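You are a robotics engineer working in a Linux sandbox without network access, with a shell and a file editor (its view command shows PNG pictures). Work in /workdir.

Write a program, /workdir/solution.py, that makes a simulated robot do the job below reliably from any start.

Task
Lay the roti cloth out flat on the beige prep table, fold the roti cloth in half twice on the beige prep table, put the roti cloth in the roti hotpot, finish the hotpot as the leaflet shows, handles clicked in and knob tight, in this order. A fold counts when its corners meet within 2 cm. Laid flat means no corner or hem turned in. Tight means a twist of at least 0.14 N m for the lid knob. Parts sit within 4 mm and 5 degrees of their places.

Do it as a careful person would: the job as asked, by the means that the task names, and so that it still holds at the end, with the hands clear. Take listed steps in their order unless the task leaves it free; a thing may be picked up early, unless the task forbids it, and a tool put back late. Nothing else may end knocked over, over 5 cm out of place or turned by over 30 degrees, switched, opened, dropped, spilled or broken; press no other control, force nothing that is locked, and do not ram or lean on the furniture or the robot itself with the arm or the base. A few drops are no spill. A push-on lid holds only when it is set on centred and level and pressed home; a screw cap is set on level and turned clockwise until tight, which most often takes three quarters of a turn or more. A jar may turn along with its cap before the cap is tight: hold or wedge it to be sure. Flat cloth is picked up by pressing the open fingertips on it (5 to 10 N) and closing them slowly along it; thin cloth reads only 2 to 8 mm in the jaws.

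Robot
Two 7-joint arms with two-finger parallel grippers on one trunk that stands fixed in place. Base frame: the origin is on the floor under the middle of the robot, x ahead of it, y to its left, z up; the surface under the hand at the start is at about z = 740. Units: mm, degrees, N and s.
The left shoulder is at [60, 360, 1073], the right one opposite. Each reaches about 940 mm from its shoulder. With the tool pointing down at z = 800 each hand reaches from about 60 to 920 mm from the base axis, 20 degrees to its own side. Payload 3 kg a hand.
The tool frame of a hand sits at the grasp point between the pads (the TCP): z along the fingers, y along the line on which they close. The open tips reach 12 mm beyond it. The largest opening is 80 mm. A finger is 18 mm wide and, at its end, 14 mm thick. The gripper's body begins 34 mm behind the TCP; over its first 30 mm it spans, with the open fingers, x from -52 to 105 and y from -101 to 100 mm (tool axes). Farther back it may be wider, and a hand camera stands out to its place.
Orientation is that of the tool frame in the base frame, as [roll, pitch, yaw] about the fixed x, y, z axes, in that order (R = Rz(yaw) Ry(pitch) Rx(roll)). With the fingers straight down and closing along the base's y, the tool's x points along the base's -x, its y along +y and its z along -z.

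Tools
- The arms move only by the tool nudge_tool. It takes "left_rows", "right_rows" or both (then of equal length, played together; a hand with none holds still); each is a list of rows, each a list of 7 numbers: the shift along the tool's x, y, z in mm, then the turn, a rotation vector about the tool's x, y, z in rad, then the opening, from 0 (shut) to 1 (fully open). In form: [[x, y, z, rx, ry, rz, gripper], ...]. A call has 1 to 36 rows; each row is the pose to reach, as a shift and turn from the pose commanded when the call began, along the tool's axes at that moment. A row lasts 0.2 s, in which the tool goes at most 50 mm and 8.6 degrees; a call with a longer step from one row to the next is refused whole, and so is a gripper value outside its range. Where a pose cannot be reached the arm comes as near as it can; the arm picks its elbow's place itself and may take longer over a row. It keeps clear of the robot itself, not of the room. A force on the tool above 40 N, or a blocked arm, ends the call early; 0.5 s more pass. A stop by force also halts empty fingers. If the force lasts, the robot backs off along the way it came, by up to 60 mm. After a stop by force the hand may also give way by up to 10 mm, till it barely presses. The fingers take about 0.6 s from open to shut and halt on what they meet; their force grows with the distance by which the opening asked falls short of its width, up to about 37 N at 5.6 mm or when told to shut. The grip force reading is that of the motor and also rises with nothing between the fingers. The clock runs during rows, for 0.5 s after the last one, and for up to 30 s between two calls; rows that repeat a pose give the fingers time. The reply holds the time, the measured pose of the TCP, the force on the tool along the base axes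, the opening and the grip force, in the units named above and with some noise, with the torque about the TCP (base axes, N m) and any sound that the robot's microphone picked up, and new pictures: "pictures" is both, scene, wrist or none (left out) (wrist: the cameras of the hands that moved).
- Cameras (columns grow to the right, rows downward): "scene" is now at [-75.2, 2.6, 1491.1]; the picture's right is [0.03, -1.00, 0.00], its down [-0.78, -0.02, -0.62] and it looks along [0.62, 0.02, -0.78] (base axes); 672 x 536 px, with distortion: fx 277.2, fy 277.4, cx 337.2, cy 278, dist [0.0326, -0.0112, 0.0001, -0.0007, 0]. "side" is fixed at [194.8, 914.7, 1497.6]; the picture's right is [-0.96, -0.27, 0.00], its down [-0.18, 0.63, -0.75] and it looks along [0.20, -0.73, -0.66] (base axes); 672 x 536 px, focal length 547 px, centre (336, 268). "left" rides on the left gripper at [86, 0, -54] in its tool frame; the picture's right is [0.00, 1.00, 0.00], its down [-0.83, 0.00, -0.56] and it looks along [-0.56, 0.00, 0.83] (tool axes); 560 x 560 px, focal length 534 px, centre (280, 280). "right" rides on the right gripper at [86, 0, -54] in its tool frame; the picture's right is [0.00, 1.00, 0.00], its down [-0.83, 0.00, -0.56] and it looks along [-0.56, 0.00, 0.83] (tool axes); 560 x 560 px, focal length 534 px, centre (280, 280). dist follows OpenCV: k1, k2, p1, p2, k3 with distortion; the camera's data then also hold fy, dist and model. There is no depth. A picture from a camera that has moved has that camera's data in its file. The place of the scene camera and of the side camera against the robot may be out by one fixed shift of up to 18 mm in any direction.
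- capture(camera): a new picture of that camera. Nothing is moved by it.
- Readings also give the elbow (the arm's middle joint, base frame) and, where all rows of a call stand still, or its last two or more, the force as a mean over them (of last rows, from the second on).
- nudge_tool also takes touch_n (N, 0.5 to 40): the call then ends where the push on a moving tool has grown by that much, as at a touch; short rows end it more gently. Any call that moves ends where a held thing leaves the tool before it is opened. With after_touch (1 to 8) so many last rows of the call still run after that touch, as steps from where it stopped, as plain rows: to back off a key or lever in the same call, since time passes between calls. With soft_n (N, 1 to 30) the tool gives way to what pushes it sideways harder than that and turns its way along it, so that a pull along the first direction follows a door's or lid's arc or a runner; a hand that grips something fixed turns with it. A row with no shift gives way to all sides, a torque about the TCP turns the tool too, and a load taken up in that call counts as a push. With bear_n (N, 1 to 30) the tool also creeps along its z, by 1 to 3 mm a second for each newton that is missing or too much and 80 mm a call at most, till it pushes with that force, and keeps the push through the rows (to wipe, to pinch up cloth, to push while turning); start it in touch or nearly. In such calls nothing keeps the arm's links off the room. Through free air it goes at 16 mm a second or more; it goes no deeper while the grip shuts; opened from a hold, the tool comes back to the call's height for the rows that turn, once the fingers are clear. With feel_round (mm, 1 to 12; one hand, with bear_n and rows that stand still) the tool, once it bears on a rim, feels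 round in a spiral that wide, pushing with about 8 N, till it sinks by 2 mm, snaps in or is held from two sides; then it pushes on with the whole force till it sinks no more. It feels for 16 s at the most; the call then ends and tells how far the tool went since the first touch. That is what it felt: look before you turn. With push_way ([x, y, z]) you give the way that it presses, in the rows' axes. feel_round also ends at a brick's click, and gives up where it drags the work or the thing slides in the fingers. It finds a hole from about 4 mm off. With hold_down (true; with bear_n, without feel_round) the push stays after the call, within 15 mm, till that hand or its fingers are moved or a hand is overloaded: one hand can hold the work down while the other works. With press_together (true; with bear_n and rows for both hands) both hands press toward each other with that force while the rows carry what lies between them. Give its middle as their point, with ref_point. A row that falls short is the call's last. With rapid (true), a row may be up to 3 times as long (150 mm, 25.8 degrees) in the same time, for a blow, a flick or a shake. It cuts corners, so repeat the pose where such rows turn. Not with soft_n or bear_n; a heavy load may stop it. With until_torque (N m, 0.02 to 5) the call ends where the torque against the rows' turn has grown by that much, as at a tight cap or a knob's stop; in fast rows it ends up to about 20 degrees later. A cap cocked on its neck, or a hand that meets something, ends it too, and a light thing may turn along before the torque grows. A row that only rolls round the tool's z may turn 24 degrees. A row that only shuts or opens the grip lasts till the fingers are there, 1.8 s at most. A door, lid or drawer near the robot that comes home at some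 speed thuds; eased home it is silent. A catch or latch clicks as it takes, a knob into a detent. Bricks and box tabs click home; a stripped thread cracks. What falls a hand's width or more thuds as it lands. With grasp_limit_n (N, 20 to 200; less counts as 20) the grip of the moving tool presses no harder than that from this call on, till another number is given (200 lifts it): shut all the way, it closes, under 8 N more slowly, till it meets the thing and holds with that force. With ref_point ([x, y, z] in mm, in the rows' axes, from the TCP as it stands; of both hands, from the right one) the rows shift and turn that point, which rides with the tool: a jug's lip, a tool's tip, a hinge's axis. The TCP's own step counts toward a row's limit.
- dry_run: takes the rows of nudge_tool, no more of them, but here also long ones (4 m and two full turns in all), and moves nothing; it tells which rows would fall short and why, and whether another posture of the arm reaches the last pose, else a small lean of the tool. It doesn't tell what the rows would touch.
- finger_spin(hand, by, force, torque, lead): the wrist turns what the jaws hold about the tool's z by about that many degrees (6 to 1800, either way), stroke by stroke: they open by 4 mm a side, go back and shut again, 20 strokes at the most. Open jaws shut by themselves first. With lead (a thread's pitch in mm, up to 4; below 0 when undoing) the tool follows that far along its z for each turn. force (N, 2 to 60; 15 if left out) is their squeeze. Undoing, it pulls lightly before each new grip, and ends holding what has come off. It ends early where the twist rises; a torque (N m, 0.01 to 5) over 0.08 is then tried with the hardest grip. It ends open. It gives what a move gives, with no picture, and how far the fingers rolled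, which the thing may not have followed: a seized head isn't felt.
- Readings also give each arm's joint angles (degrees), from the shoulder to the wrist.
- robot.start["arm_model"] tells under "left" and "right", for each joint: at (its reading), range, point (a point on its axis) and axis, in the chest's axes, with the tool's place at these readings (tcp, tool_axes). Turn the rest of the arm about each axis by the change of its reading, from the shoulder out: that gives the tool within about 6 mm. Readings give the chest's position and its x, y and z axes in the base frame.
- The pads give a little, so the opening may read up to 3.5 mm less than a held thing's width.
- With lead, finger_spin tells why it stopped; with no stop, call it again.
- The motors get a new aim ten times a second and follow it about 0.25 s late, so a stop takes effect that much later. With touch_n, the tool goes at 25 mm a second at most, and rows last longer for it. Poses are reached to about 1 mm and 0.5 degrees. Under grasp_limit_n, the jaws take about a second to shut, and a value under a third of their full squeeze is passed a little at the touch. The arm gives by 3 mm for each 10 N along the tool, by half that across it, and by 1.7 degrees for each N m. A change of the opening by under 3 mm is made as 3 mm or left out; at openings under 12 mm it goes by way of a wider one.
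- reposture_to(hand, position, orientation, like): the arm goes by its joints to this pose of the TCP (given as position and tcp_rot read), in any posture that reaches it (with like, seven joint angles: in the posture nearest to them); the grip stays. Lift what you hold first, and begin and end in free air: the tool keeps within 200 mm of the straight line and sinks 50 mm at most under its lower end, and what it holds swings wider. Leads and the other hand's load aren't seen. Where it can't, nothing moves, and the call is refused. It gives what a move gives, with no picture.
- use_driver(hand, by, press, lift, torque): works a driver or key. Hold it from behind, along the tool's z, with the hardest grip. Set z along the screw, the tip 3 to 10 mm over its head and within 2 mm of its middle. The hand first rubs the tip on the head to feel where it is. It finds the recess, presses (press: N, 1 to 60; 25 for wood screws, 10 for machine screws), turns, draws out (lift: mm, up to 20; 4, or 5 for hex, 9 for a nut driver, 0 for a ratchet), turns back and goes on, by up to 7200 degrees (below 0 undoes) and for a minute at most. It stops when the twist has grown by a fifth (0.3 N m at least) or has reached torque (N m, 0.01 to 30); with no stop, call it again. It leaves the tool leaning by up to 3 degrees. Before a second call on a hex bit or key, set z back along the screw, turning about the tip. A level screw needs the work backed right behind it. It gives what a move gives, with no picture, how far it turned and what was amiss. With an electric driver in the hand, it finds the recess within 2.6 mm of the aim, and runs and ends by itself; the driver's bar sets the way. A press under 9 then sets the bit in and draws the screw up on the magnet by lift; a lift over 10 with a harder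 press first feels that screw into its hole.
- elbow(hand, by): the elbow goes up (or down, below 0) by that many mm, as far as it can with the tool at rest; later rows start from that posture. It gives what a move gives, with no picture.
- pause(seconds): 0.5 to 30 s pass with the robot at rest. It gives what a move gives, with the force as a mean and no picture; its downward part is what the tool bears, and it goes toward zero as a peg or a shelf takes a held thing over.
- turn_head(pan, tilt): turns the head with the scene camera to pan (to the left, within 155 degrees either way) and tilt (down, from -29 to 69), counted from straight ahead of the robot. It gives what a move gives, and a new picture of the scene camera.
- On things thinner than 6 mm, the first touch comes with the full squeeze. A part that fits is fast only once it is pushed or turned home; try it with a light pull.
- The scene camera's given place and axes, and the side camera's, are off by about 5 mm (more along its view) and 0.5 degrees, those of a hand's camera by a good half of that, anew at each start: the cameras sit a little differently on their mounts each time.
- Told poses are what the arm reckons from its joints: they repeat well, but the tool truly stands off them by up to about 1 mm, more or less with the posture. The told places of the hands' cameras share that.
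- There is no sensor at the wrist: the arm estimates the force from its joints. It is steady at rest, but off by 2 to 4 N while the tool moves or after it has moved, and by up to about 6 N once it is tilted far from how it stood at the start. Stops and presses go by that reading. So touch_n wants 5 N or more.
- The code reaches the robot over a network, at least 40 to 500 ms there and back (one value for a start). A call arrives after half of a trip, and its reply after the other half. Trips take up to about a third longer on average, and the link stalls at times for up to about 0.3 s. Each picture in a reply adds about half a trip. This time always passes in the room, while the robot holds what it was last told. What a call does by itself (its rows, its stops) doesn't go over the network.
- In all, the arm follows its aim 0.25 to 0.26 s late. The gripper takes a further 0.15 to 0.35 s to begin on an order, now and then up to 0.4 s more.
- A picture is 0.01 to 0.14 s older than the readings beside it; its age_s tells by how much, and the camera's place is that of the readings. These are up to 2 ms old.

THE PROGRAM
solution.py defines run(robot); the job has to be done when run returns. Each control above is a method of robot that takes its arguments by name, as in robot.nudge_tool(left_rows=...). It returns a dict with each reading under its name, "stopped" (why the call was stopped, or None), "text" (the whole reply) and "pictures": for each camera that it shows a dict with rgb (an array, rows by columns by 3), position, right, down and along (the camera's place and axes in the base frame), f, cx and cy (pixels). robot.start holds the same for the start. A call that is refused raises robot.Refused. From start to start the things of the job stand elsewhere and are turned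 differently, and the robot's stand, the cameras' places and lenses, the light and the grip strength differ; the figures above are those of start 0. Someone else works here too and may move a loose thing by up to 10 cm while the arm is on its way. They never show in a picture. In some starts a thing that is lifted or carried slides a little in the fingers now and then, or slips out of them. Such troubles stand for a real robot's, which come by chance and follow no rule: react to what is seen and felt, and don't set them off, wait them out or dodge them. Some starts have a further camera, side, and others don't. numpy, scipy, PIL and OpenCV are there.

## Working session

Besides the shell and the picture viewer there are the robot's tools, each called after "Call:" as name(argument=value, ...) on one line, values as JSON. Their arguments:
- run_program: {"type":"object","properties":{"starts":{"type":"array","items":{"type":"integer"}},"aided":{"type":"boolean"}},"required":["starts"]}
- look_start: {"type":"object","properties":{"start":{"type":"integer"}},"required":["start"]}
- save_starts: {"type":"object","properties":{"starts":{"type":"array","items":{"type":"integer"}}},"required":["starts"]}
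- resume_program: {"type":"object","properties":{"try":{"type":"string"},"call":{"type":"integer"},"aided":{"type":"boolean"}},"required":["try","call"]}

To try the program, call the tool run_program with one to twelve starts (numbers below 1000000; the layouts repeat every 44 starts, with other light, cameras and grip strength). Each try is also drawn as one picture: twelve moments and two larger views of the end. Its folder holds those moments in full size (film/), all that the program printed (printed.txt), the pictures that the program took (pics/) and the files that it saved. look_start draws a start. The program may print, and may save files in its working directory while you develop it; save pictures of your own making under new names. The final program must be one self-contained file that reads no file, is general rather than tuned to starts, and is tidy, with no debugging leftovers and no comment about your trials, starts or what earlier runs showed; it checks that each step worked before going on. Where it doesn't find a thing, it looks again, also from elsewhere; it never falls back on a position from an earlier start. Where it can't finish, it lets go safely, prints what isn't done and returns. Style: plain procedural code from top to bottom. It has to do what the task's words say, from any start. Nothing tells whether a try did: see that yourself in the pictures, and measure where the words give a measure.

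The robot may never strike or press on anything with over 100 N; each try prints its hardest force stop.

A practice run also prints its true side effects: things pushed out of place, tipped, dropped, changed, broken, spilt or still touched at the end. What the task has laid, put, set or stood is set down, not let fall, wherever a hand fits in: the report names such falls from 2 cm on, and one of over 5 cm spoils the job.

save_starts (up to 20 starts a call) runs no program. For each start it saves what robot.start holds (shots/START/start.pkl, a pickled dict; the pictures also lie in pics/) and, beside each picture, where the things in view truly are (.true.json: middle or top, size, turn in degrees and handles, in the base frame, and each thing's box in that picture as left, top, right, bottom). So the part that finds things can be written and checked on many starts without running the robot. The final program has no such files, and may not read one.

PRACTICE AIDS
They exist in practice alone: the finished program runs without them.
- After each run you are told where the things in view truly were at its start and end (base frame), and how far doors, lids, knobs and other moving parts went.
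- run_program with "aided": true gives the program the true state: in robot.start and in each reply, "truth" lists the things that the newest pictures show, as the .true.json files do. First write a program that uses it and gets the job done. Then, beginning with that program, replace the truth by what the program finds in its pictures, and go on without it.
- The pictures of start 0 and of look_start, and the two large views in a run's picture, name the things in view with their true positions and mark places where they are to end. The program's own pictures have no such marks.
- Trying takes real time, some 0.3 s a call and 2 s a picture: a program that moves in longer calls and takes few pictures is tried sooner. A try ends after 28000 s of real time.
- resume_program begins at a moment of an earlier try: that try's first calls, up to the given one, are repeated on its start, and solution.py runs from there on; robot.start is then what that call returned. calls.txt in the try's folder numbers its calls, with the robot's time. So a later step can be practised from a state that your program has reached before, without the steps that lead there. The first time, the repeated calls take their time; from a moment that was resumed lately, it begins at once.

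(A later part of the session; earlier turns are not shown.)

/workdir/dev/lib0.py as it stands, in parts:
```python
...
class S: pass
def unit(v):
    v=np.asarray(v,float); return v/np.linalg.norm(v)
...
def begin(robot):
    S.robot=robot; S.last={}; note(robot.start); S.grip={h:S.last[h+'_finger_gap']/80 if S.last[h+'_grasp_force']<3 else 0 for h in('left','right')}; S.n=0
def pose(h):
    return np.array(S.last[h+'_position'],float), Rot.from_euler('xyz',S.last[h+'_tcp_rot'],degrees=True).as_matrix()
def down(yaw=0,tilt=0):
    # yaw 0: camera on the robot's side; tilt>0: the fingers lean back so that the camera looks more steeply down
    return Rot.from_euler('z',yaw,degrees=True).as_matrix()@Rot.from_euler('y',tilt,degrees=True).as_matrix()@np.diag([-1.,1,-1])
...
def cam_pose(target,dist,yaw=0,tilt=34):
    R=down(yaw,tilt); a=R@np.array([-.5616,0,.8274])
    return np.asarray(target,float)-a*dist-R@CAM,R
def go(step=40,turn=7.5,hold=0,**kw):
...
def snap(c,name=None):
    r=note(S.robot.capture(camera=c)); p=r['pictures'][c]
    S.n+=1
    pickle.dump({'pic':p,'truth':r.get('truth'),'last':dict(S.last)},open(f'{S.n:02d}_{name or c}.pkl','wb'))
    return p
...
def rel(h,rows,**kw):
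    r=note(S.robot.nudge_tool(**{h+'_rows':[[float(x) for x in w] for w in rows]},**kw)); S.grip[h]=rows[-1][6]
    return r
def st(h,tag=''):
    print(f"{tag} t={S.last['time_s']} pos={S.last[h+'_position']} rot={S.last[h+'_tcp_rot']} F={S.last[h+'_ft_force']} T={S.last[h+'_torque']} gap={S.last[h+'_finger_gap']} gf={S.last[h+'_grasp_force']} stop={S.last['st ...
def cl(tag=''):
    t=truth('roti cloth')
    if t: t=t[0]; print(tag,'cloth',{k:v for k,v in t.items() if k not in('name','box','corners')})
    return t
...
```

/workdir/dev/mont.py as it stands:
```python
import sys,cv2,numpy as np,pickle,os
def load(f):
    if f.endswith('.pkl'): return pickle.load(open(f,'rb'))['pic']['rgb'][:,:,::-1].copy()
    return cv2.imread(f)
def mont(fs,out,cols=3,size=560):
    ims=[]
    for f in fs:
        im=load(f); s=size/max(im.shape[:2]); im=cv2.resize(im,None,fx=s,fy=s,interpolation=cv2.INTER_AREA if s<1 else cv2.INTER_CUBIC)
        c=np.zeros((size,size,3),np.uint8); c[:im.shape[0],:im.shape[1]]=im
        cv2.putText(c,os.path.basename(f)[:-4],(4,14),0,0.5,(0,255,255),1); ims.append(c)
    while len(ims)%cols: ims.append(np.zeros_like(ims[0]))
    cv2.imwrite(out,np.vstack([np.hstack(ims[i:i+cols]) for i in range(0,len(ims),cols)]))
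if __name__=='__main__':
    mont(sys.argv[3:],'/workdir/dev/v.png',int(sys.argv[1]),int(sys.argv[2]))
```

Call:
run_program(starts=[1,2,3,4,5,6,7,8,9,10,11,16], aided=true)

```text
start 1: the program ran to its end; ended at 13 s after 10 calls; force stops 0; side effects: none; picture: runs/007_start1/film.png
truly, at the start (base frame, mm): roti cloth middle [619.0, 146.0, 754.0], its own corners [[537.0, 171.0, 741.0], [633.0, 205.0, 741.0], [769.0, 177.0, 741.0], [629.0, 73.0, 742.0]], 34% lying open; beige prep table top [745.0, -180.0, 740.0], turned -90.0 degrees; roti hotpot top [572.0, -145.0, 752.0], turned -91.0 degrees; roti hotpot middle [572.0, -145.0, 775.0], turned -91.0 degrees; hotpot lid middle [613.0, -685.0, 758.0], turned 37.0 degrees; lid knob middle [446.0, -397.0, 758.0], turned -90.0 degrees; hotpot handle middle [494.0, -397.0, 778.0], turned -90.0 degrees; hotpot handle middle [558.0, -397.0, 778.0], turned -90.0 degrees; handle tray middle [506.0, -397.0, 750.0], turned -90.0 degrees; hotpot leaflet middle [888.0, 20.0, 873.0], turned -85.0 degrees
truly, at the end (base frame, mm): roti cloth middle [619.0, 146.0, 754.0], its own corners [[537.0, 171.0, 741.0], [633.0, 205.0, 741.0], [769.0, 177.0, 741.0], [629.0, 73.0, 742.0]], 34% lying open; roti hotpot top [572.0, -145.0, 752.0], turned -91.0 degrees; roti hotpot middle [572.0, -145.0, 775.0], turned -91.0 degrees; hotpot lid middle [613.0, -685.0, 758.0], turned 37.0 degrees; lid knob middle [446.0, -397.0, 758.0], turned -90.0 degrees; hotpot handle middle [494.0, -397.0, 778.0], turned -90.0 degrees; hotpot handle middle [558.0, -397.0, 778.0], turned -90.0 degrees; handle tray middle [506.0, -397.0, 750.0], turned -90.0 degrees

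start 2: the program ran to its end; ended at 14 s after 10 calls; force stops 0; side effects: none; picture: runs/007_start2/film.png
truly, at the start (base frame, mm): roti cloth middle [456.0, 64.0, 763.0], its own corners [[363.0, 93.0, 741.0], [482.0, 95.0, 741.0], [580.0, 89.0, 741.0], [436.0, -8.0, 798.0]], 29% lying open; beige prep table top [645.0, -180.0, 740.0], turned -90.0 degrees; roti hotpot top [498.0, -133.0, 752.0], turned -164.0 degrees; roti hotpot middle [498.0, -133.0, 775.0], turned -164.0 degrees; hotpot lid middle [427.0, -714.0, 758.0], turned 55.0 degrees; lid knob middle [385.0, -400.0, 758.0], turned -90.0 degrees; hotpot handle middle [433.0, -400.0, 778.0], turned -90.0 degrees; hotpot handle middle [497.0, -400.0, 778.0], turned -90.0 degrees; handle tray middle [445.0, -400.0, 750.0], turned -90.0 degrees; hotpot leaflet middle [811.0, -6.0, 873.0], turned -87.0 degrees
truly, at the end (base frame, mm): roti cloth middle [456.0, 64.0, 763.0], its own corners [[363.0, 93.0, 741.0], [482.0, 95.0, 741.0], [580.0, 89.0, 741.0], [436.0, -8.0, 798.0]], 29% lying open; beige prep table top [645.0, -180.0, 740.0], turned -90.0 degrees; roti hotpot top [498.0, -133.0, 752.0], turned -164.0 degrees; roti hotpot middle [498.0, -133.0, 775.0], turned -164.0 degrees; hotpot lid middle [427.0, -714.0, 758.0], turned 55.0 degrees; lid knob middle [385.0, -400.0, 758.0], turned -90.0 degrees; hotpot handle middle [433.0, -400.0, 778.0], turned -90.0 degrees; hotpot handle middle [497.0, -400.0, 778.0], turned -90.0 degrees; handle tray middle [445.0, -400.0, 750.0], turned -90.0 degrees

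start 3: the program ran to its end; ended at 16 s after 10 calls; force stops 0; side effects: none; picture: runs/007_start3/film.png
truly, at the start (base frame, mm): roti cloth middle [624.0, 142.0, 755.0], its own corners [[542.0, 174.0, 741.0], [634.0, 204.0, 741.0], [758.0, 170.0, 747.0], [700.0, 97.0, 756.0]], 26% lying open; beige prep table top [795.0, -130.0, 740.0], turned -90.0 degrees; roti hotpot top [611.0, -30.0, 752.0], turned -100.0 degrees; roti hotpot middle [611.0, -30.0, 775.0], turned -100.0 degrees; hotpot lid middle [685.0, -647.0, 758.0], turned -152.0 degrees; lid knob middle [508.0, -288.0, 758.0], turned -99.0 degrees; hotpot handle middle [556.0, -296.0, 778.0], turned -99.0 degrees; hotpot handle middle [619.0, -306.0, 778.0], turned -99.0 degrees; handle tray middle [568.0, -298.0, 750.0], turned -99.0 degrees
truly, at the end (base frame, mm): roti cloth middle [624.0, 142.0, 755.0], its own corners [[542.0, 174.0, 741.0], [634.0, 204.0, 741.0], [758.0, 170.0, 747.0], [700.0, 97.0, 756.0]], 26% lying open; beige prep table top [795.0, -130.0, 740.0], turned -90.0 degrees; roti hotpot top [611.0, -30.0, 752.0], turned -100.0 degrees; roti hotpot middle [611.0, -30.0, 775.0], turned -100.0 degrees; hotpot lid middle [685.0, -647.0, 758.0], turned -152.0 degrees; lid knob middle [508.0, -288.0, 758.0], turned -99.0 degrees; hotpot handle middle [556.0, -296.0, 778.0], turned -99.0 degrees; hotpot handle middle [619.0, -306.0, 778.0], turned -99.0 degrees

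start 4: the program ran to its end; ended at 12 s after 10 calls; force stops 0; side effects: none; picture: runs/007_start4/film.png
truly, at the start (base frame, mm): roti cloth middle [416.0, 126.0, 751.0], its own corners [[334.0, 155.0, 741.0], [404.0, 191.0, 741.0], [571.0, 117.0, 741.0], [396.0, 52.0, 741.0]], 37% lying open; beige prep table top [645.0, -180.0, 740.0], turned -90.0 degrees; roti hotpot top [454.0, -100.0, 752.0], turned 91.0 degrees; roti hotpot middle [454.0, -100.0, 775.0], turned 91.0 degrees; hotpot lid middle [473.0, -692.0, 758.0], turned 85.0 degrees; lid knob middle [384.0, -369.0, 758.0], turned -72.0 degrees; hotpot handle middle [430.0, -354.0, 778.0], turned -72.0 degrees; hotpot handle middle [491.0, -335.0, 778.0], turned -72.0 degrees; handle tray middle [442.0, -351.0, 750.0], turned -72.0 degrees; hotpot leaflet middle [803.0, -31.0, 873.0], turned -76.0 degrees; mould tray middle [900.0, 50.0, 1463.0], turned -90.0 degrees
truly, at the end (base frame, mm): roti cloth middle [416.0, 126.0, 751.0], its own corners [[334.0, 155.0, 741.0], [404.0, 191.0, 741.0], [571.0, 117.0, 741.0], [396.0, 52.0, 741.0]], 37% lying open; beige prep table top [645.0, -180.0, 740.0], turned -90.0 degrees; roti hotpot top [454.0, -100.0, 752.0], turned 91.0 degrees; roti hotpot middle [454.0, -100.0, 775.0], turned 91.0 degrees; hotpot lid middle [473.0, -692.0, 758.0], turned 85.0 degrees; lid knob middle [384.0, -369.0, 758.0], turned -72.0 degrees; hotpot handle middle [430.0, -354.0, 778.0], turned -72.0 degrees; hotpot handle middle [491.0, -335.0, 778.0], turned -72.0 degrees; handle tray middle [442.0, -351.0, 750.0], turned -72.0 degrees

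start 5: the program ran to its end; ended at 17 s after 10 calls; force stops 0; side effects: none; picture: runs/007_start5/film.png
truly, at the start (base frame, mm): roti cloth middle [552.0, 181.0, 753.0], its own corners [[446.0, 172.0, 741.0], [514.0, 250.0, 741.0], [675.0, 265.0, 741.0], [617.0, 69.0, 741.0]], 39% lying open; beige prep table top [645.0, -130.0, 740.0], turned -90.0 degrees; roti hotpot top [472.0, -30.0, 752.0], turned -146.0 degrees; roti hotpot middle [472.0, -30.0, 775.0], turned -146.0 degrees; hotpot lid middle [459.0, -643.0, 758.0], turned -175.0 degrees; lid knob middle [399.0, -344.0, 758.0], turned -97.0 degrees; hotpot handle middle [446.0, -349.0, 778.0], turned -97.0 degrees; hotpot handle middle [510.0, -356.0, 778.0], turned -97.0 degrees; handle tray middle [458.0, -350.0, 750.0], turned -97.0 degrees; hotpot leaflet middle [804.0, 44.0, 873.0], turned -90.0 degrees
truly, at the end (base frame, mm): roti cloth middle [552.0, 181.0, 753.0], its own corners [[446.0, 172.0, 741.0], [514.0, 250.0, 741.0], [675.0, 265.0, 741.0], [617.0, 69.0, 741.0]], 39% lying open; beige prep table top [645.0, -130.0, 740.0], turned -90.0 degrees; roti hotpot top [472.0, -30.0, 752.0], turned -146.0 degrees; roti hotpot middle [472.0, -30.0, 775.0], turned -146.0 degrees; hotpot lid middle [459.0, -643.0, 758.0], turned -175.0 degrees; lid knob middle [399.0, -344.0, 758.0], turned -97.0 degrees; hotpot handle middle [446.0, -349.0, 778.0], turned -97.0 degrees; hotpot handle middle [510.0, -356.0, 778.0], turned -97.0 degrees; handle tray middle [458.0, -350.0, 750.0], turned -97.0 degrees

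start 6: the program ran to its end; ended at 14 s after 10 calls; force stops 0; side effects: none; picture: runs/007_start6/film.png
truly, at the start (base frame, mm): roti cloth middle [505.0, 249.0, 751.0], its own corners [[406.0, 242.0, 741.0], [497.0, 288.0, 741.0], [640.0, 293.0, 741.0], [596.0, 192.0, 747.0]], 31% lying open; beige prep table top [645.0, -30.0, 740.0], turned -90.0 degrees; roti hotpot top [486.0, 68.0, 752.0], turned 100.0 degrees; roti hotpot middle [486.0, 68.0, 775.0], turned 100.0 degrees; hotpot lid middle [400.0, -535.0, 758.0], turned -125.0 degrees; lid knob middle [343.0, -213.0, 758.0], turned -96.0 degrees; hotpot handle middle [391.0, -218.0, 778.0], turned -96.0 degrees; hotpot handle middle [454.0, -225.0, 778.0], turned -96.0 degrees; handle tray middle [403.0, -219.0, 750.0], turned -96.0 degrees; hotpot leaflet middle [809.0, 116.0, 873.0], turned -83.0 degrees
truly, at the end (base frame, mm): roti cloth middle [505.0, 249.0, 751.0], its own corners [[406.0, 242.0, 741.0], [497.0, 288.0, 741.0], [640.0, 293.0, 741.0], [596.0, 192.0, 747.0]], 31% lying open; roti hotpot top [486.0, 68.0, 752.0], turned 100.0 degrees; roti hotpot middle [486.0, 68.0, 775.0], turned 100.0 degrees; hotpot lid middle [400.0, -535.0, 758.0], turned -125.0 degrees; lid knob middle [343.0, -213.0, 758.0], turned -96.0 degrees; hotpot handle middle [391.0, -218.0, 778.0], turned -96.0 degrees; hotpot handle middle [454.0, -225.0, 778.0], turned -96.0 degrees

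start 7: the program ran to its end; ended at 14 s after 10 calls; force stops 0; side effects: none; picture: runs/007_start7/film.png
truly, at the start (base frame, mm): roti cloth middle [613.0, 219.0, 751.0], its own corners [[511.0, 190.0, 741.0], [590.0, 274.0, 741.0], [706.0, 339.0, 741.0], [706.0, 157.0, 741.0]], 36% lying open; beige prep table top [745.0, -80.0, 740.0], turned -90.0 degrees; roti hotpot top [547.0, -14.0, 752.0], turned -6.0 degrees; roti hotpot middle [547.0, -14.0, 775.0], turned -6.0 degrees; hotpot lid middle [605.0, -573.0, 758.0], turned 43.0 degrees; lid knob middle [469.0, -280.0, 758.0], turned -89.0 degrees; hotpot handle middle [517.0, -279.0, 778.0], turned -89.0 degrees; hotpot handle middle [581.0, -278.0, 778.0], turned -89.0 degrees; handle tray middle [529.0, -279.0, 750.0], turned -89.0 degrees; hotpot leaflet middle [853.0, 91.0, 873.0], turned -98.0 degrees
truly, at the end (base frame, mm): roti cloth middle [613.0, 219.0, 751.0], its own corners [[511.0, 190.0, 741.0], [590.0, 274.0, 741.0], [706.0, 339.0, 741.0], [706.0, 157.0, 741.0]], 36% lying open; beige prep table top [745.0, -80.0, 740.0], turned -90.0 degrees; roti hotpot top [547.0, -14.0, 752.0], turned -6.0 degrees; roti hotpot middle [547.0, -14.0, 775.0], turned -6.0 degrees; hotpot lid middle [605.0, -573.0, 758.0], turned 43.0 degrees; lid knob middle [469.0, -280.0, 758.0], turned -89.0 degrees; hotpot handle middle [517.0, -279.0, 778.0], turned -89.0 degrees; hotpot handle middle [581.0, -278.0, 778.0], turned -89.0 degrees

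start 8: the program ran to its end; ended at 13 s after 10 calls; force stops 0; side effects: none; picture: runs/007_start8/film.png
truly, at the start (base frame, mm): roti cloth middle [398.0, 225.0, 752.0], its own corners [[312.0, 236.0, 741.0], [356.0, 271.0, 770.0], [520.0, 300.0, 741.0], [416.0, 121.0, 741.0]], 35% lying open; beige prep table top [645.0, -80.0, 740.0], turned -90.0 degrees; roti hotpot top [469.0, 8.0, 752.0], turned 131.0 degrees; roti hotpot middle [469.0, 8.0, 775.0], turned 131.0 degrees; hotpot lid middle [517.0, -590.0, 758.0], turned 147.0 degrees; lid knob middle [382.0, -284.0, 758.0], turned -97.0 degrees; hotpot handle middle [430.0, -290.0, 778.0], turned -97.0 degrees; hotpot handle middle [493.0, -297.0, 778.0], turned -97.0 degrees; handle tray middle [442.0, -291.0, 750.0], turned -97.0 degrees; hotpot leaflet middle [806.0, 83.0, 873.0], turned -94.0 degrees
truly, at the end (base frame, mm): roti cloth middle [398.0, 225.0, 752.0], its own corners [[312.0, 236.0, 741.0], [356.0, 271.0, 770.0], [520.0, 300.0, 741.0], [416.0, 121.0, 741.0]], 35% lying open; roti hotpot top [469.0, 8.0, 752.0], turned 131.0 degrees; roti hotpot middle [469.0, 8.0, 775.0], turned 131.0 degrees; hotpot lid middle [517.0, -590.0, 758.0], turned 147.0 degrees; lid knob middle [382.0, -284.0, 758.0], turned -97.0 degrees; hotpot handle middle [430.0, -290.0, 778.0], turned -97.0 degrees; hotpot handle middle [493.0, -297.0, 778.0], turned -97.0 degrees; handle tray middle [442.0, -291.0, 750.0], turned -97.0 degrees

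start 9: the program ran to its end; ended at 15 s after 10 calls; force stops 0; side effects: none; picture: runs/007_start9/film.png
truly, at the start (base frame, mm): roti cloth middle [486.0, 201.0, 756.0], its own corners [[405.0, 234.0, 741.0], [506.0, 265.0, 741.0], [633.0, 205.0, 741.0], [472.0, 124.0, 740.0]], 31% lying open; beige prep table top [645.0, -80.0, 740.0], turned -90.0 degrees; roti hotpot top [432.0, -3.0, 752.0], turned -126.0 degrees; roti hotpot middle [432.0, -3.0, 775.0], turned -126.0 degrees; hotpot lid middle [489.0, -641.0, 758.0], turned -47.0 degrees; lid knob middle [396.0, -289.0, 758.0], turned -86.0 degrees; hotpot handle middle [444.0, -286.0, 778.0], turned -86.0 degrees; hotpot handle middle [508.0, -281.0, 778.0], turned -86.0 degrees; hotpot leaflet middle [754.0, 54.0, 873.0], turned -90.0 degrees; handle tray middle [456.0, -285.0, 750.0], turned -86.0 degrees
truly, at the end (base frame, mm): roti cloth middle [486.0, 201.0, 756.0], its own corners [[405.0, 234.0, 741.0], [506.0, 265.0, 741.0], [633.0, 205.0, 741.0], [472.0, 124.0, 740.0]], 31% lying open; beige prep table top [645.0, -80.0, 740.0], turned -90.0 degrees; roti hotpot top [432.0, -3.0, 752.0], turned -126.0 degrees; roti hotpot middle [432.0, -3.0, 775.0], turned -126.0 degrees; hotpot lid middle [489.0, -641.0, 758.0], turned -47.0 degrees; lid knob middle [396.0, -289.0, 758.0], turned -86.0 degrees; hotpot handle middle [444.0, -286.0, 778.0], turned -86.0 degrees; hotpot handle middle [508.0, -281.0, 778.0], turned -86.0 degrees

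start 10: the program ran to its end; ended at 13 s after 10 calls; force stops 0; side effects: none; picture: runs/007_start10/film.png
truly, at the start (base frame, mm): roti cloth middle [548.0, 149.0, 754.0], its own corners [[430.0, 142.0, 741.0], [539.0, 191.0, 741.0], [687.0, 211.0, 741.0], [540.0, 94.0, 741.0]], 36% lying open; beige prep table top [695.0, -130.0, 740.0], turned -90.0 degrees; roti hotpot top [540.0, -53.0, 752.0], turned -99.0 degrees; roti hotpot middle [540.0, -53.0, 775.0], turned -99.0 degrees; hotpot lid middle [486.0, -624.0, 758.0], turned 178.0 degrees; lid knob middle [412.0, -356.0, 758.0], turned -87.0 degrees; hotpot handle middle [460.0, -353.0, 778.0], turned -87.0 degrees; hotpot handle middle [523.0, -350.0, 778.0], turned -87.0 degrees; handle tray middle [472.0, -352.0, 750.0], turned -87.0 degrees
truly, at the end (base frame, mm): roti cloth middle [548.0, 149.0, 754.0], its own corners [[430.0, 142.0, 741.0], [539.0, 191.0, 741.0], [687.0, 211.0, 741.0], [540.0, 94.0, 741.0]], 36% lying open; beige prep table top [695.0, -130.0, 740.0], turned -90.0 degrees; roti hotpot top [540.0, -53.0, 752.0], turned -99.0 degrees; roti hotpot middle [540.0, -53.0, 775.0], turned -99.0 degrees; hotpot lid middle [486.0, -624.0, 758.0], turned 178.0 degrees; lid knob middle [412.0, -356.0, 758.0], turned -87.0 degrees; hotpot handle middle [460.0, -353.0, 778.0], turned -87.0 degrees; hotpot handle middle [523.0, -350.0, 778.0], turned -87.0 degrees; handle tray middle [472.0, -352.0, 750.0], turned -87.0 degrees

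start 11: the program ran to its end; ended at 15 s after 10 calls; force stops 0; side effects: none; picture: runs/007_start11/film.png
truly, at the start (base frame, mm): roti cloth middle [599.0, 141.0, 752.0], its own corners [[510.0, 161.0, 741.0], [605.0, 184.0, 740.0], [747.0, 162.0, 741.0], [664.0, 58.0, 741.0]], 32% lying open; beige prep table top [795.0, -130.0, 740.0], turned -90.0 degrees; roti hotpot top [607.0, -68.0, 752.0], turned -82.0 degrees; roti hotpot middle [607.0, -68.0, 775.0], turned -82.0 degrees; hotpot lid middle [667.0, -611.0, 758.0], turned 103.0 degrees; lid knob middle [493.0, -318.0, 758.0], turned -79.0 degrees; hotpot handle middle [540.0, -309.0, 778.0], turned -79.0 degrees; hotpot handle middle [603.0, -297.0, 778.0], turned -79.0 degrees; handle tray middle [552.0, -307.0, 750.0], turned -79.0 degrees; hotpot leaflet middle [952.0, 53.0, 873.0], turned -81.0 degrees
truly, at the end (base frame, mm): roti cloth middle [599.0, 141.0, 752.0], its own corners [[510.0, 161.0, 741.0], [605.0, 184.0, 740.0], [747.0, 162.0, 741.0], [664.0, 58.0, 741.0]], 32% lying open; beige prep table top [795.0, -130.0, 740.0], turned -90.0 degrees; roti hotpot top [607.0, -68.0, 752.0], turned -82.0 degrees; roti hotpot middle [607.0, -68.0, 775.0], turned -82.0 degrees; hotpot lid middle [667.0, -611.0, 758.0], turned 103.0 degrees; lid knob middle [493.0, -318.0, 758.0], turned -79.0 degrees; hotpot handle middle [540.0, -309.0, 778.0], turned -79.0 degrees; hotpot handle middle [603.0, -297.0, 778.0], turned -79.0 degrees

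start 16: the program ran to its end; ended at 14 s after 10 calls; force stops 0; side effects: none; picture: runs/007_start16/film.png
truly, at the start (base frame, mm): roti cloth middle [696.0, 237.0, 755.0], its own corners [[586.0, 251.0, 741.0], [689.0, 285.0, 741.0], [826.0, 284.0, 741.0], [729.0, 120.0, 741.0]], 35% lying open; beige prep table top [795.0, -80.0, 740.0], turned -90.0 degrees; roti hotpot top [617.0, 20.0, 752.0], turned 145.0 degrees; roti hotpot middle [617.0, 20.0, 775.0], turned 145.0 degrees; hotpot lid middle [625.0, -594.0, 758.0], turned -160.0 degrees; lid knob middle [536.0, -298.0, 758.0], turned -90.0 degrees; hotpot handle middle [584.0, -298.0, 778.0], turned -90.0 degrees; hotpot handle middle [648.0, -299.0, 778.0], turned -90.0 degrees; handle tray middle [596.0, -298.0, 750.0], turned -90.0 degrees
truly, at the end (base frame, mm): roti cloth middle [696.0, 237.0, 755.0], its own corners [[586.0, 251.0, 741.0], [689.0, 285.0, 741.0], [826.0, 284.0, 741.0], [729.0, 120.0, 741.0]], 35% lying open; beige prep table top [795.0, -80.0, 740.0], turned -90.0 degrees; roti hotpot top [617.0, 20.0, 752.0], turned 145.0 degrees; roti hotpot middle [617.0, 20.0, 775.0], turned 145.0 degrees; hotpot lid middle [625.0, -594.0, 758.0], turned -160.0 degrees; lid knob middle [536.0, -298.0, 758.0], turned -90.0 degrees; hotpot handle middle [584.0, -298.0, 778.0], turned -90.0 degrees; hotpot handle middle [648.0, -299.0, 778.0], turned -90.0 degrees
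```

```bash
cd /workdir; cat runs/007_start1/log.txt | cut -c1-1200; grep -h "off by\|stopped:" runs/007*/log.txt; python3 dev/vis.py 4 170 1.3 runs/007*/01_cloth.pkl
```

```text
start cloth {'centre': [619.0, 146.0, 754.0], 'top_z': 784.0, 'own_corners': [[537.0, 171.0, 741.0], [633.0, 205.0, 741.0], [769.0, 177.0, 741.0], [629.0, 73.0, 742.0]], 'lies_open': 0.34}
{'stopped': None, 'text': 'right hand would fall short: row 2, 3 (row 2: the arm would meet the other arm; short by 405.0 mm and 0.0 degrees; no clear posture reaches the last pose from here)', 'right hand would fall short': 'row 2, 3 (row 2: the arm would meet the other arm; short by 405.0 mm and 0.0 degrees; no clear posture reaches the last pose from here)', 'truth': [{'name': 'roti cloth', 'centre': [619.0, 146.0, 754.0], 'corners': [[522.0, 159.0, 746.0], [673.0, 51.0, 747.0], [769.0, 177.0, 741.0], [551.0, 218.0, 743.0]], 'top_z': 784.0, 'own_corners': [[537.0, 171.0, 741.0], [633.0, 205.0, 741.0], [769.0, 177.0, 741.0], [629.0, 73.0, 742.0]], 'lies_open': 0.34}, {'name': 'beige prep table', 'top': [745.0, -180.0, 740.0], 'size': [1580.0, 780.0], 'yaw': -90.0}, {'name': 'roti hotpot', 'top': [572.0, -145.0, 752.0], 'size': [176.0, 176.0], 'yaw': -91.0}, {'name': 'roti hotpot', 'centre': [572.0, -145.0, 775.0], 'size': [264.0, 320.0, 70.0], 'yaw': -91.0, 'tilt': 0, 'foot_top_z': [740.0, 810.0]}, {'name': 'hotpot lid', 'centre': [613.0, -685.0, 758.0], 'size': [264.0, 264.0, 36.0], 'yaw': 37.0, 'tilt': 0, 'foot_top_z': [740.0, 776.0]}, {'name': 'lid knob', 'centre': [446.0, -39
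right off by 29.8 [ 702.  -618.5 1005.3] [ 708.50042869 -647.          999.3599365 ]
right off by 4.0 [ 332.8 -560.1 1077.1] [ 330. -560. 1080.]
```

View /workdir/dev/v.png

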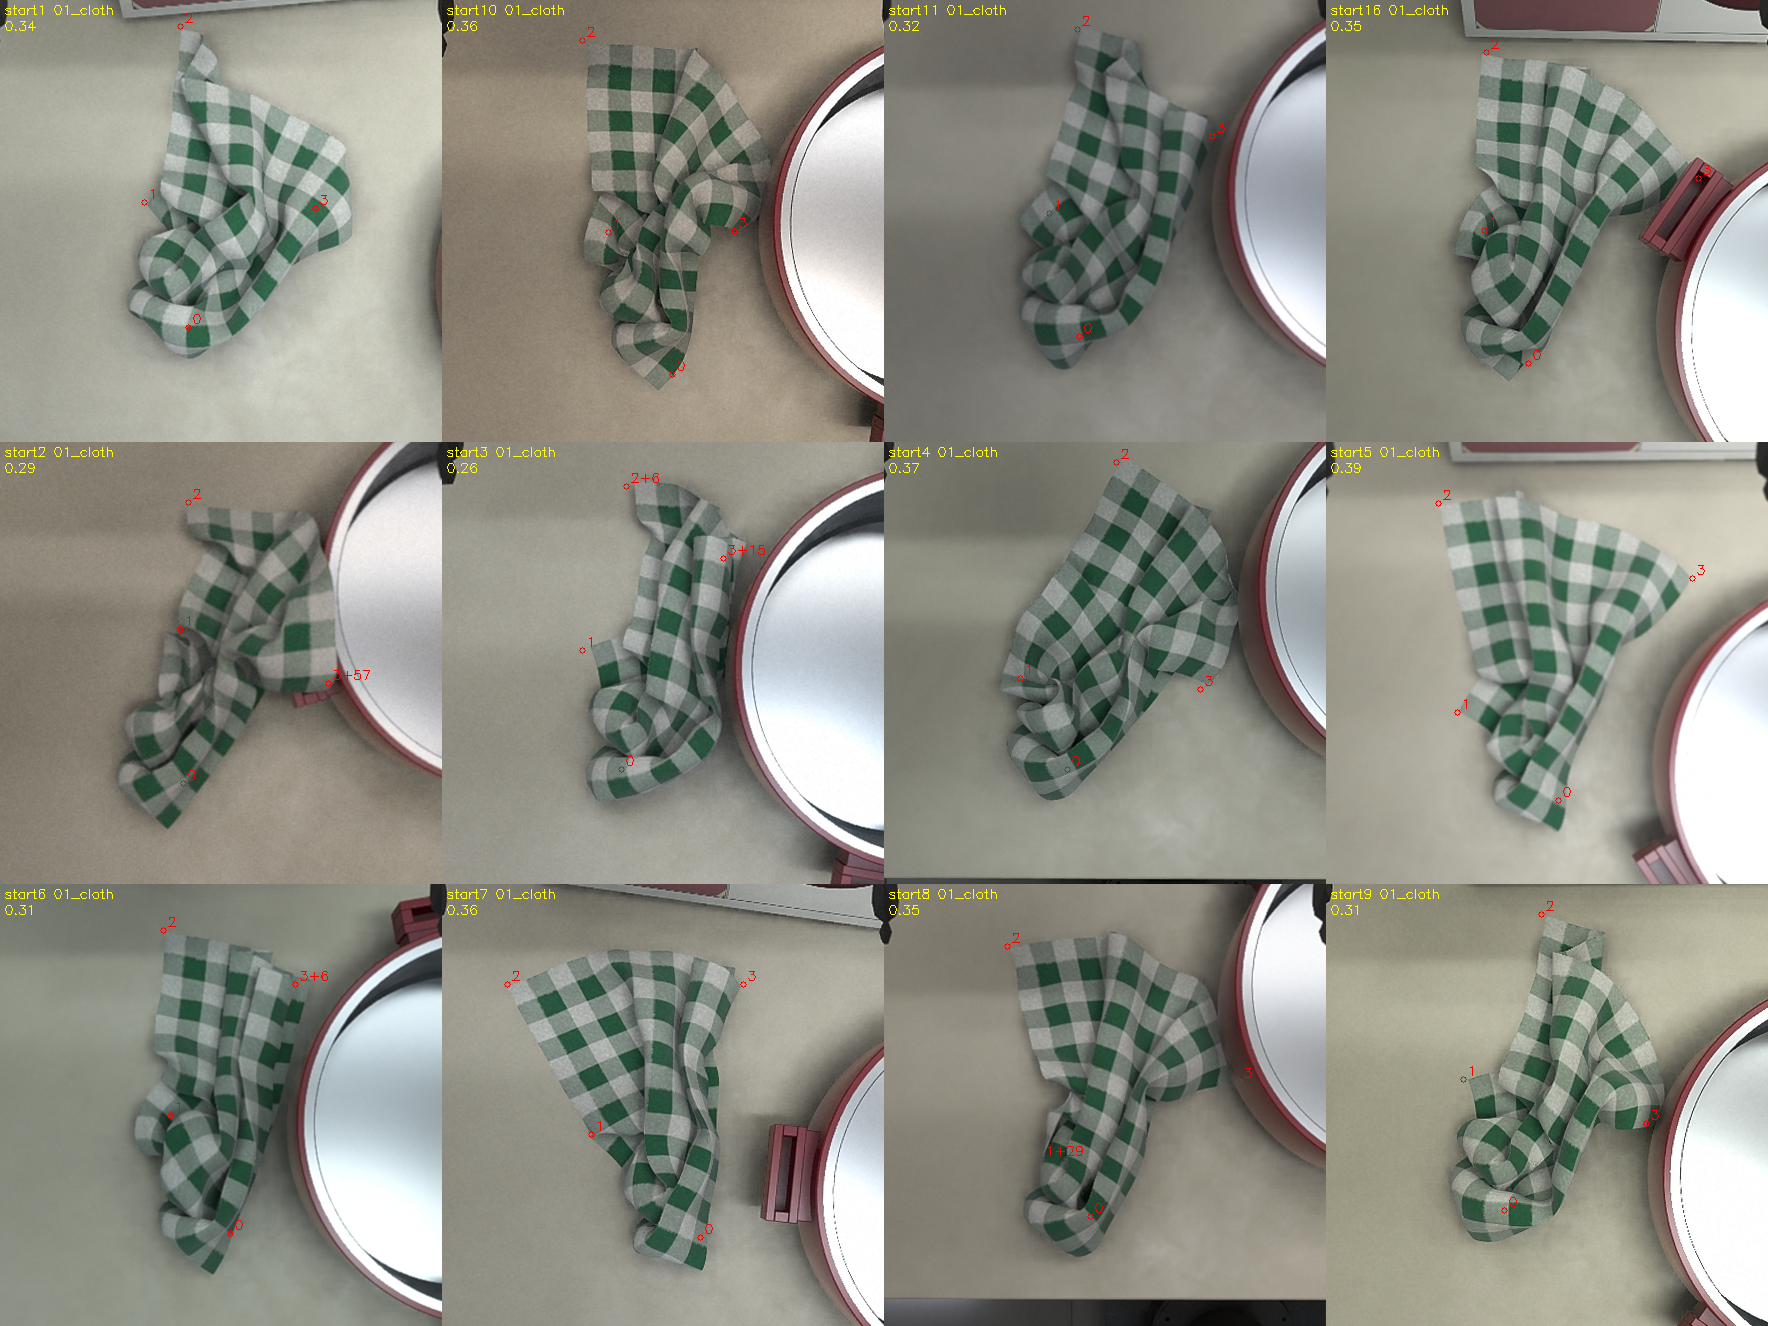

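```bash
cd /workdir; cat >> dev/lib0.py <<'E'
def pinch2(spec,gap=30,n=5,bear=7,z=757):
    # spec: {hand:(xy,R)}
    g=gap/80
    go(**{h:[([xy[0],xy[1],max(min(pose(h)[0][2],900),830)],R,g),([xy[0],xy[1],z+15],R,g)] for h,(xy,R) in spec.items()})
    go(**{h:[([xy[0],xy[1],z],R,g)] for h,(xy,R) in spec.items()})
    for h in spec:
        t=S.last['time_s']
        r=rel(h,[[0,0,0,0,0,0,g]]*2+[[0,0,0,0,0,0,g*(1-(k+1)/n)] for k in range(n)]+[[0,0,0,0,0,0,0]]*2,bear_n=bear)
        st(h,f'pinched {S.last["time_s"]-t:.1f}s')
E
cat > dev/e5.py <<'E'
def run(robot):
    begin(robot)
    c=cl('start'); oc=np.array(c['own_corners'])[:,:2]
    d=unit([-.6,-.8]); A=oc[2]+d*25
    pinch2({'left':(A,down(53))})
    go(left=[([*A,765],),([600,470,765],down(90))],step=20); st('left','dragged')
    go(right=cam_pose([560,230,740],350,50,15),hold=1); snap('right','drag'); c=cl('drag')
    oc=np.array(c['own_corners'])[:,:2]
E
cat dev/lib0.py dev/e5.py > solution.py
```

```text
(no output)
```

Call:
run_program(starts=[5], aided=true)

```text
start 5: the program ran to its end; ended at 16 s after 6 calls; force stops 0; side effects: none; picture: runs/008_start5/film.png
truly, at the start (base frame, mm): roti cloth middle [552.0, 181.0, 753.0], its own corners [[446.0, 172.0, 741.0], [514.0, 250.0, 741.0], [675.0, 265.0, 741.0], [617.0, 69.0, 741.0]], 39% lying open; beige prep table top [645.0, -130.0, 740.0], turned -90.0 degrees; roti hotpot top [472.0, -30.0, 752.0], turned -146.0 degrees; roti hotpot middle [472.0, -30.0, 775.0], turned -146.0 degrees; hotpot lid middle [459.0, -643.0, 758.0], turned -175.0 degrees; lid knob middle [399.0, -344.0, 758.0], turned -97.0 degrees; hotpot handle middle [446.0, -349.0, 778.0], turned -97.0 degrees; hotpot handle middle [510.0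, -356.0, 778.0], turned -97.0 degrees; handle tray middle [458.0, -350.0, 750.0], turned -97.0 degrees; hotpot leaflet middle [804.0, 44.0, 873.0], turned -90.0 degrees
truly, at the end (base frame, mm): roti cloth middle [553.0, 181.0, 753.0], its own corners [[446.0, 172.0, 741.0], [514.0, 250.0, 741.0], [675.0, 265.0, 741.0], [617.0, 68.0, 741.0]], 38% lying open; beige prep table top [645.0, -130.0, 740.0], turned -90.0 degrees; roti hotpot top [472.0, -30.0, 752.0], turned -146.0 degrees; roti hotpot middle [472.0, -30.0, 775.0], turned -146.0 degrees; hotpot lid middle [459.0, -643.0, 758.0], turned -175.0 degrees; lid knob middle [399.0, -344.0, 758.0], turned -97.0 degrees; hotpot handle middle [446.0, -349.0, 778.0], turned -97.0 degrees; hotpot handle middle [510.0, -356.0, 778.0], turned -97.0 degrees; blue tiffin tin middle [753.0, 515.0, 493.0], turned -95.0 degrees; hotpot leaflet middle [812.0, 43.0, 873.0], turned -91.0 degrees; small tiffin tray middle [825.0, 470.0, 471.0], turned -90.0 degrees; red tiffin tin middle [897.0, 515.0, 493.0], turned -84.0 degrees
```

```bash
cd /workdir; d=$(ls -d runs/*/ | tail -1); echo $d; cat $d/log.txt $d/calls.txt; python3 dev/vis.py 1 220 1.5 $d/*.pkl
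```

```text
runs/008_start5/
start cloth {'centre': [552.0, 181.0, 753.0], 'top_z': 781.0, 'own_corners': [[446.0, 172.0, 741.0], [514.0, 250.0, 741.0], [675.0, 265.0, 741.0], [617.0, 69.0, 741.0]], 'lies_open': 0.39}
pinched 3.8s t=8.1 pos=[661.3, 244.8, 753.6] rot=[-179.7, 0.0, -126.7] F=[-1.1, 1.1, 8.8] T=[-0.13, 0.01, 0.02] gap=0.0 gf=24.3 stop=None
left off by 3.2 [599.4 470.3 761.9] [600. 470. 765.]
dragged t=11.6 pos=[599.4, 470.3, 761.9] rot=[179.8, 0.1, -89.9] F=[1.3, -1.3, 1.3] T=[0.08, 0.15, 0.06] gap=0.0 gf=24.1 stop=None
drag cloth {'centre': [553.0, 181.0, 753.0], 'top_z': 780.0, 'own_corners': [[446.0, 172.0, 741.0], [514.0, 250.0, 741.0], [675.0, 265.0, 741.0], [617.0, 68.0, 741.0]], 'lies_open': 0.38}
1 3.2 s nudge_tool
2 4.3 s nudge_tool
3 8.1 s nudge_tool
4 11.6 s nudge_tool
5 15.1 s nudge_tool
6 15.5 s capture
```

View /workdir/dev/v.png

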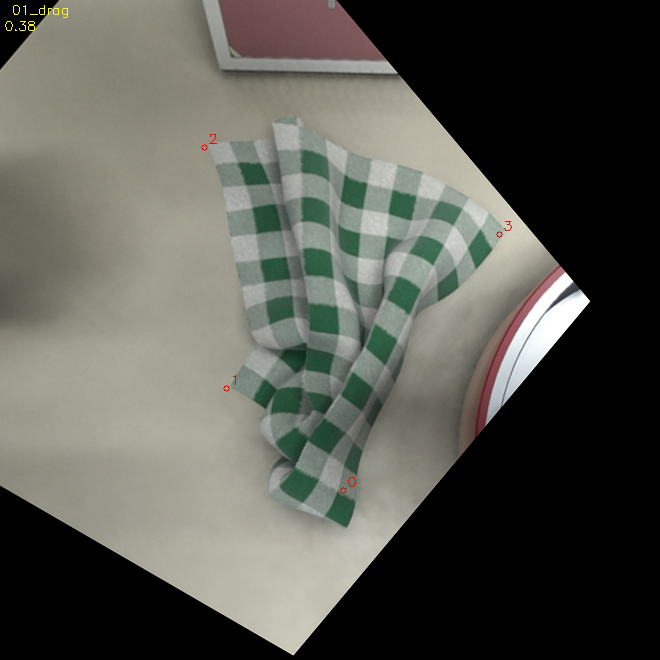

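```bash
cd /workdir; cat > dev/e5.py <<'E'
def run(robot):
    begin(robot)
    c=cl('start'); oc=np.array(c['own_corners'])[:,:2]
    d=unit([-.65,-.75]); A=oc[2]+d*30
    pinch2({'left':(A,down(49))},gap=30,n=8)
    snap('left','pinched')
    go(left=[([*A,765],),([540,520,765],down(90))],step=20); st('left','dragged')
    go(right=cam_pose([480,300,740],350,50,15),hold=1); snap('right','drag'); c=cl('drag')
    oc=np.array(c['own_corners'])[:,:2]
E
cat dev/lib0.py dev/e5.py > solution.py
```

```text
(no output)
```

Call:
run_program(starts=[8], aided=true)

```text
start 8: the program ran to its end; ended at 17 s after 7 calls; force stops 0; side effects: roti cloth is still touched; picture: runs/009_start8/film.png
truly, at the start (base frame, mm): roti cloth middle [398.0, 225.0, 752.0], its own corners [[312.0, 236.0, 741.0], [356.0, 271.0, 770.0], [520.0, 300.0, 741.0], [416.0, 121.0, 741.0]], 35% lying open; beige prep table top [645.0, -80.0, 740.0], turned -90.0 degrees; roti hotpot top [469.0, 8.0, 752.0], turned 131.0 degrees; roti hotpot middle [469.0, 8.0, 775.0], turned 131.0 degrees; hotpot lid middle [517.0, -590.0, 758.0], turned 147.0 degrees; lid knob middle [382.0, -284.0, 758.0], turned -97.0 degrees; hotpot handle middle [430.0, -290.0, 778.0], turned -97.0 degrees; hotpot handle middle [493.0, -297.0, 778.0], turned -97.0 degrees; handle tray middle [442.0, -291.0, 750.0], turned -97.0 degrees; hotpot leaflet middle [806.0, 83.0, 873.0], turned -94.0 degrees
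truly, at the end (base frame, mm): roti cloth middle [491.0, 384.0, 751.0], its own corners [[412.0, 280.0, 741.0], [387.0, 369.0, 743.0], [538.0, 547.0, 763.0], [594.0, 314.0, 741.0]], 50% lying open; roti hotpot top [469.0, 8.0, 752.0], turned 131.0 degrees; roti hotpot middle [469.0, 8.0, 775.0], turned 131.0 degrees; hotpot lid middle [517.0, -590.0, 758.0], turned 147.0 degrees; lid knob middle [382.0, -284.0, 758.0], turned -97.0 degrees; hotpot handle middle [430.0, -290.0, 778.0], turned -97.0 degrees; hotpot handle middle [493.0, -297.0, 778.0], turned -97.0 degrees; blue tiffin tin middle [753.0, 565.0, 493.0], turned -95.0 degrees; small tiffin tray middle [825.0, 520.0, 471.0], turned -90.0 degrees; hotpot leaflet middle [806.0, 83.0, 873.0], turned -94.0 degrees
```

```bash
cd /workdir; d=$(ls -d runs/*/ | tail -1); echo $d; cat $d/log.txt $d/calls.txt; python3 dev/vis.py 1 220 1.3 $d/02*.pkl; cp dev/v.png dev/v2.png; python3 dev/mont.py 2 570 $d/01*.pkl dev/v2.png
```

```text
runs/009_start8/
start cloth {'centre': [398.0, 225.0, 752.0], 'top_z': 783.0, 'own_corners': [[312.0, 236.0, 741.0], [356.0, 271.0, 770.0], [520.0, 300.0, 741.0], [416.0, 121.0, 741.0]], 'lies_open': 0.35}
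pinched 4.7s t=8.4 pos=[501.5, 277.0, 754.0] rot=[-179.4, 0.1, -131.1] F=[-0.7, 0.7, 8.7] T=[0.01, -0.21, -0.1] gap=1.8 gf=36.7 stop=None
dragged t=12.1 pos=[538.5, 520.1, 762.8] rot=[179.7, 0.0, -89.8] F=[-0.1, -0.8, 0.7] T=[0.17, -0.13, -0.11] gap=1.8 gf=37.3 stop=None
drag cloth {'centre': [491.0, 384.0, 751.0], 'top_z': 781.0, 'own_corners': [[412.0, 280.0, 741.0], [387.0, 369.0, 743.0], [538.0, 547.0, 763.0], [594.0, 314.0, 741.0]], 'lies_open': 0.5}
1 2.9 s nudge_tool
2 3.7 s nudge_tool
3 8.4 s nudge_tool
4 8.5 s capture
5 12.1 s nudge_tool
6 16.2 s nudge_tool
7 16.4 s capture
```

View /workdir/dev/v.png

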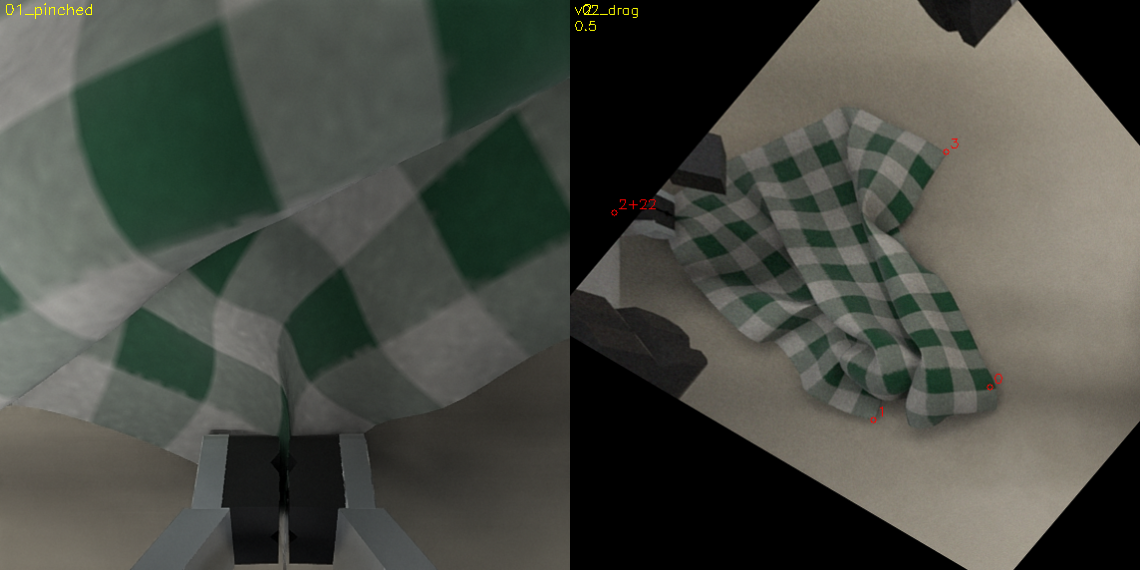

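```bash
cd /workdir; python3 - <<'E'
import cv2,pickle,numpy as np
a=pickle.load(open('runs/005_start0/03_hang.pkl','rb'))['pic']['rgb'][::-1,::-1,::-1][0:200,150:450]
b=pickle.load(open('runs/005_start0/05_side.pkl','rb'))['pic']['rgb'][:,:,::-1][0:200,100:400]
c=cv2.imread('shots/3/pics/000_side.png')[0:200,100:400]
d=cv2.imread('shots/3/pics/000_scene.png')[70:270,130:430]
cv2.imwrite('dev/v.png',cv2.resize(np.vstack([np.hstack([a,b]),np.hstack([c,d])]),None,fx=2.5,fy=2.5,interpolation=cv2.INTER_CUBIC))
E
```

```text
(no output)
```

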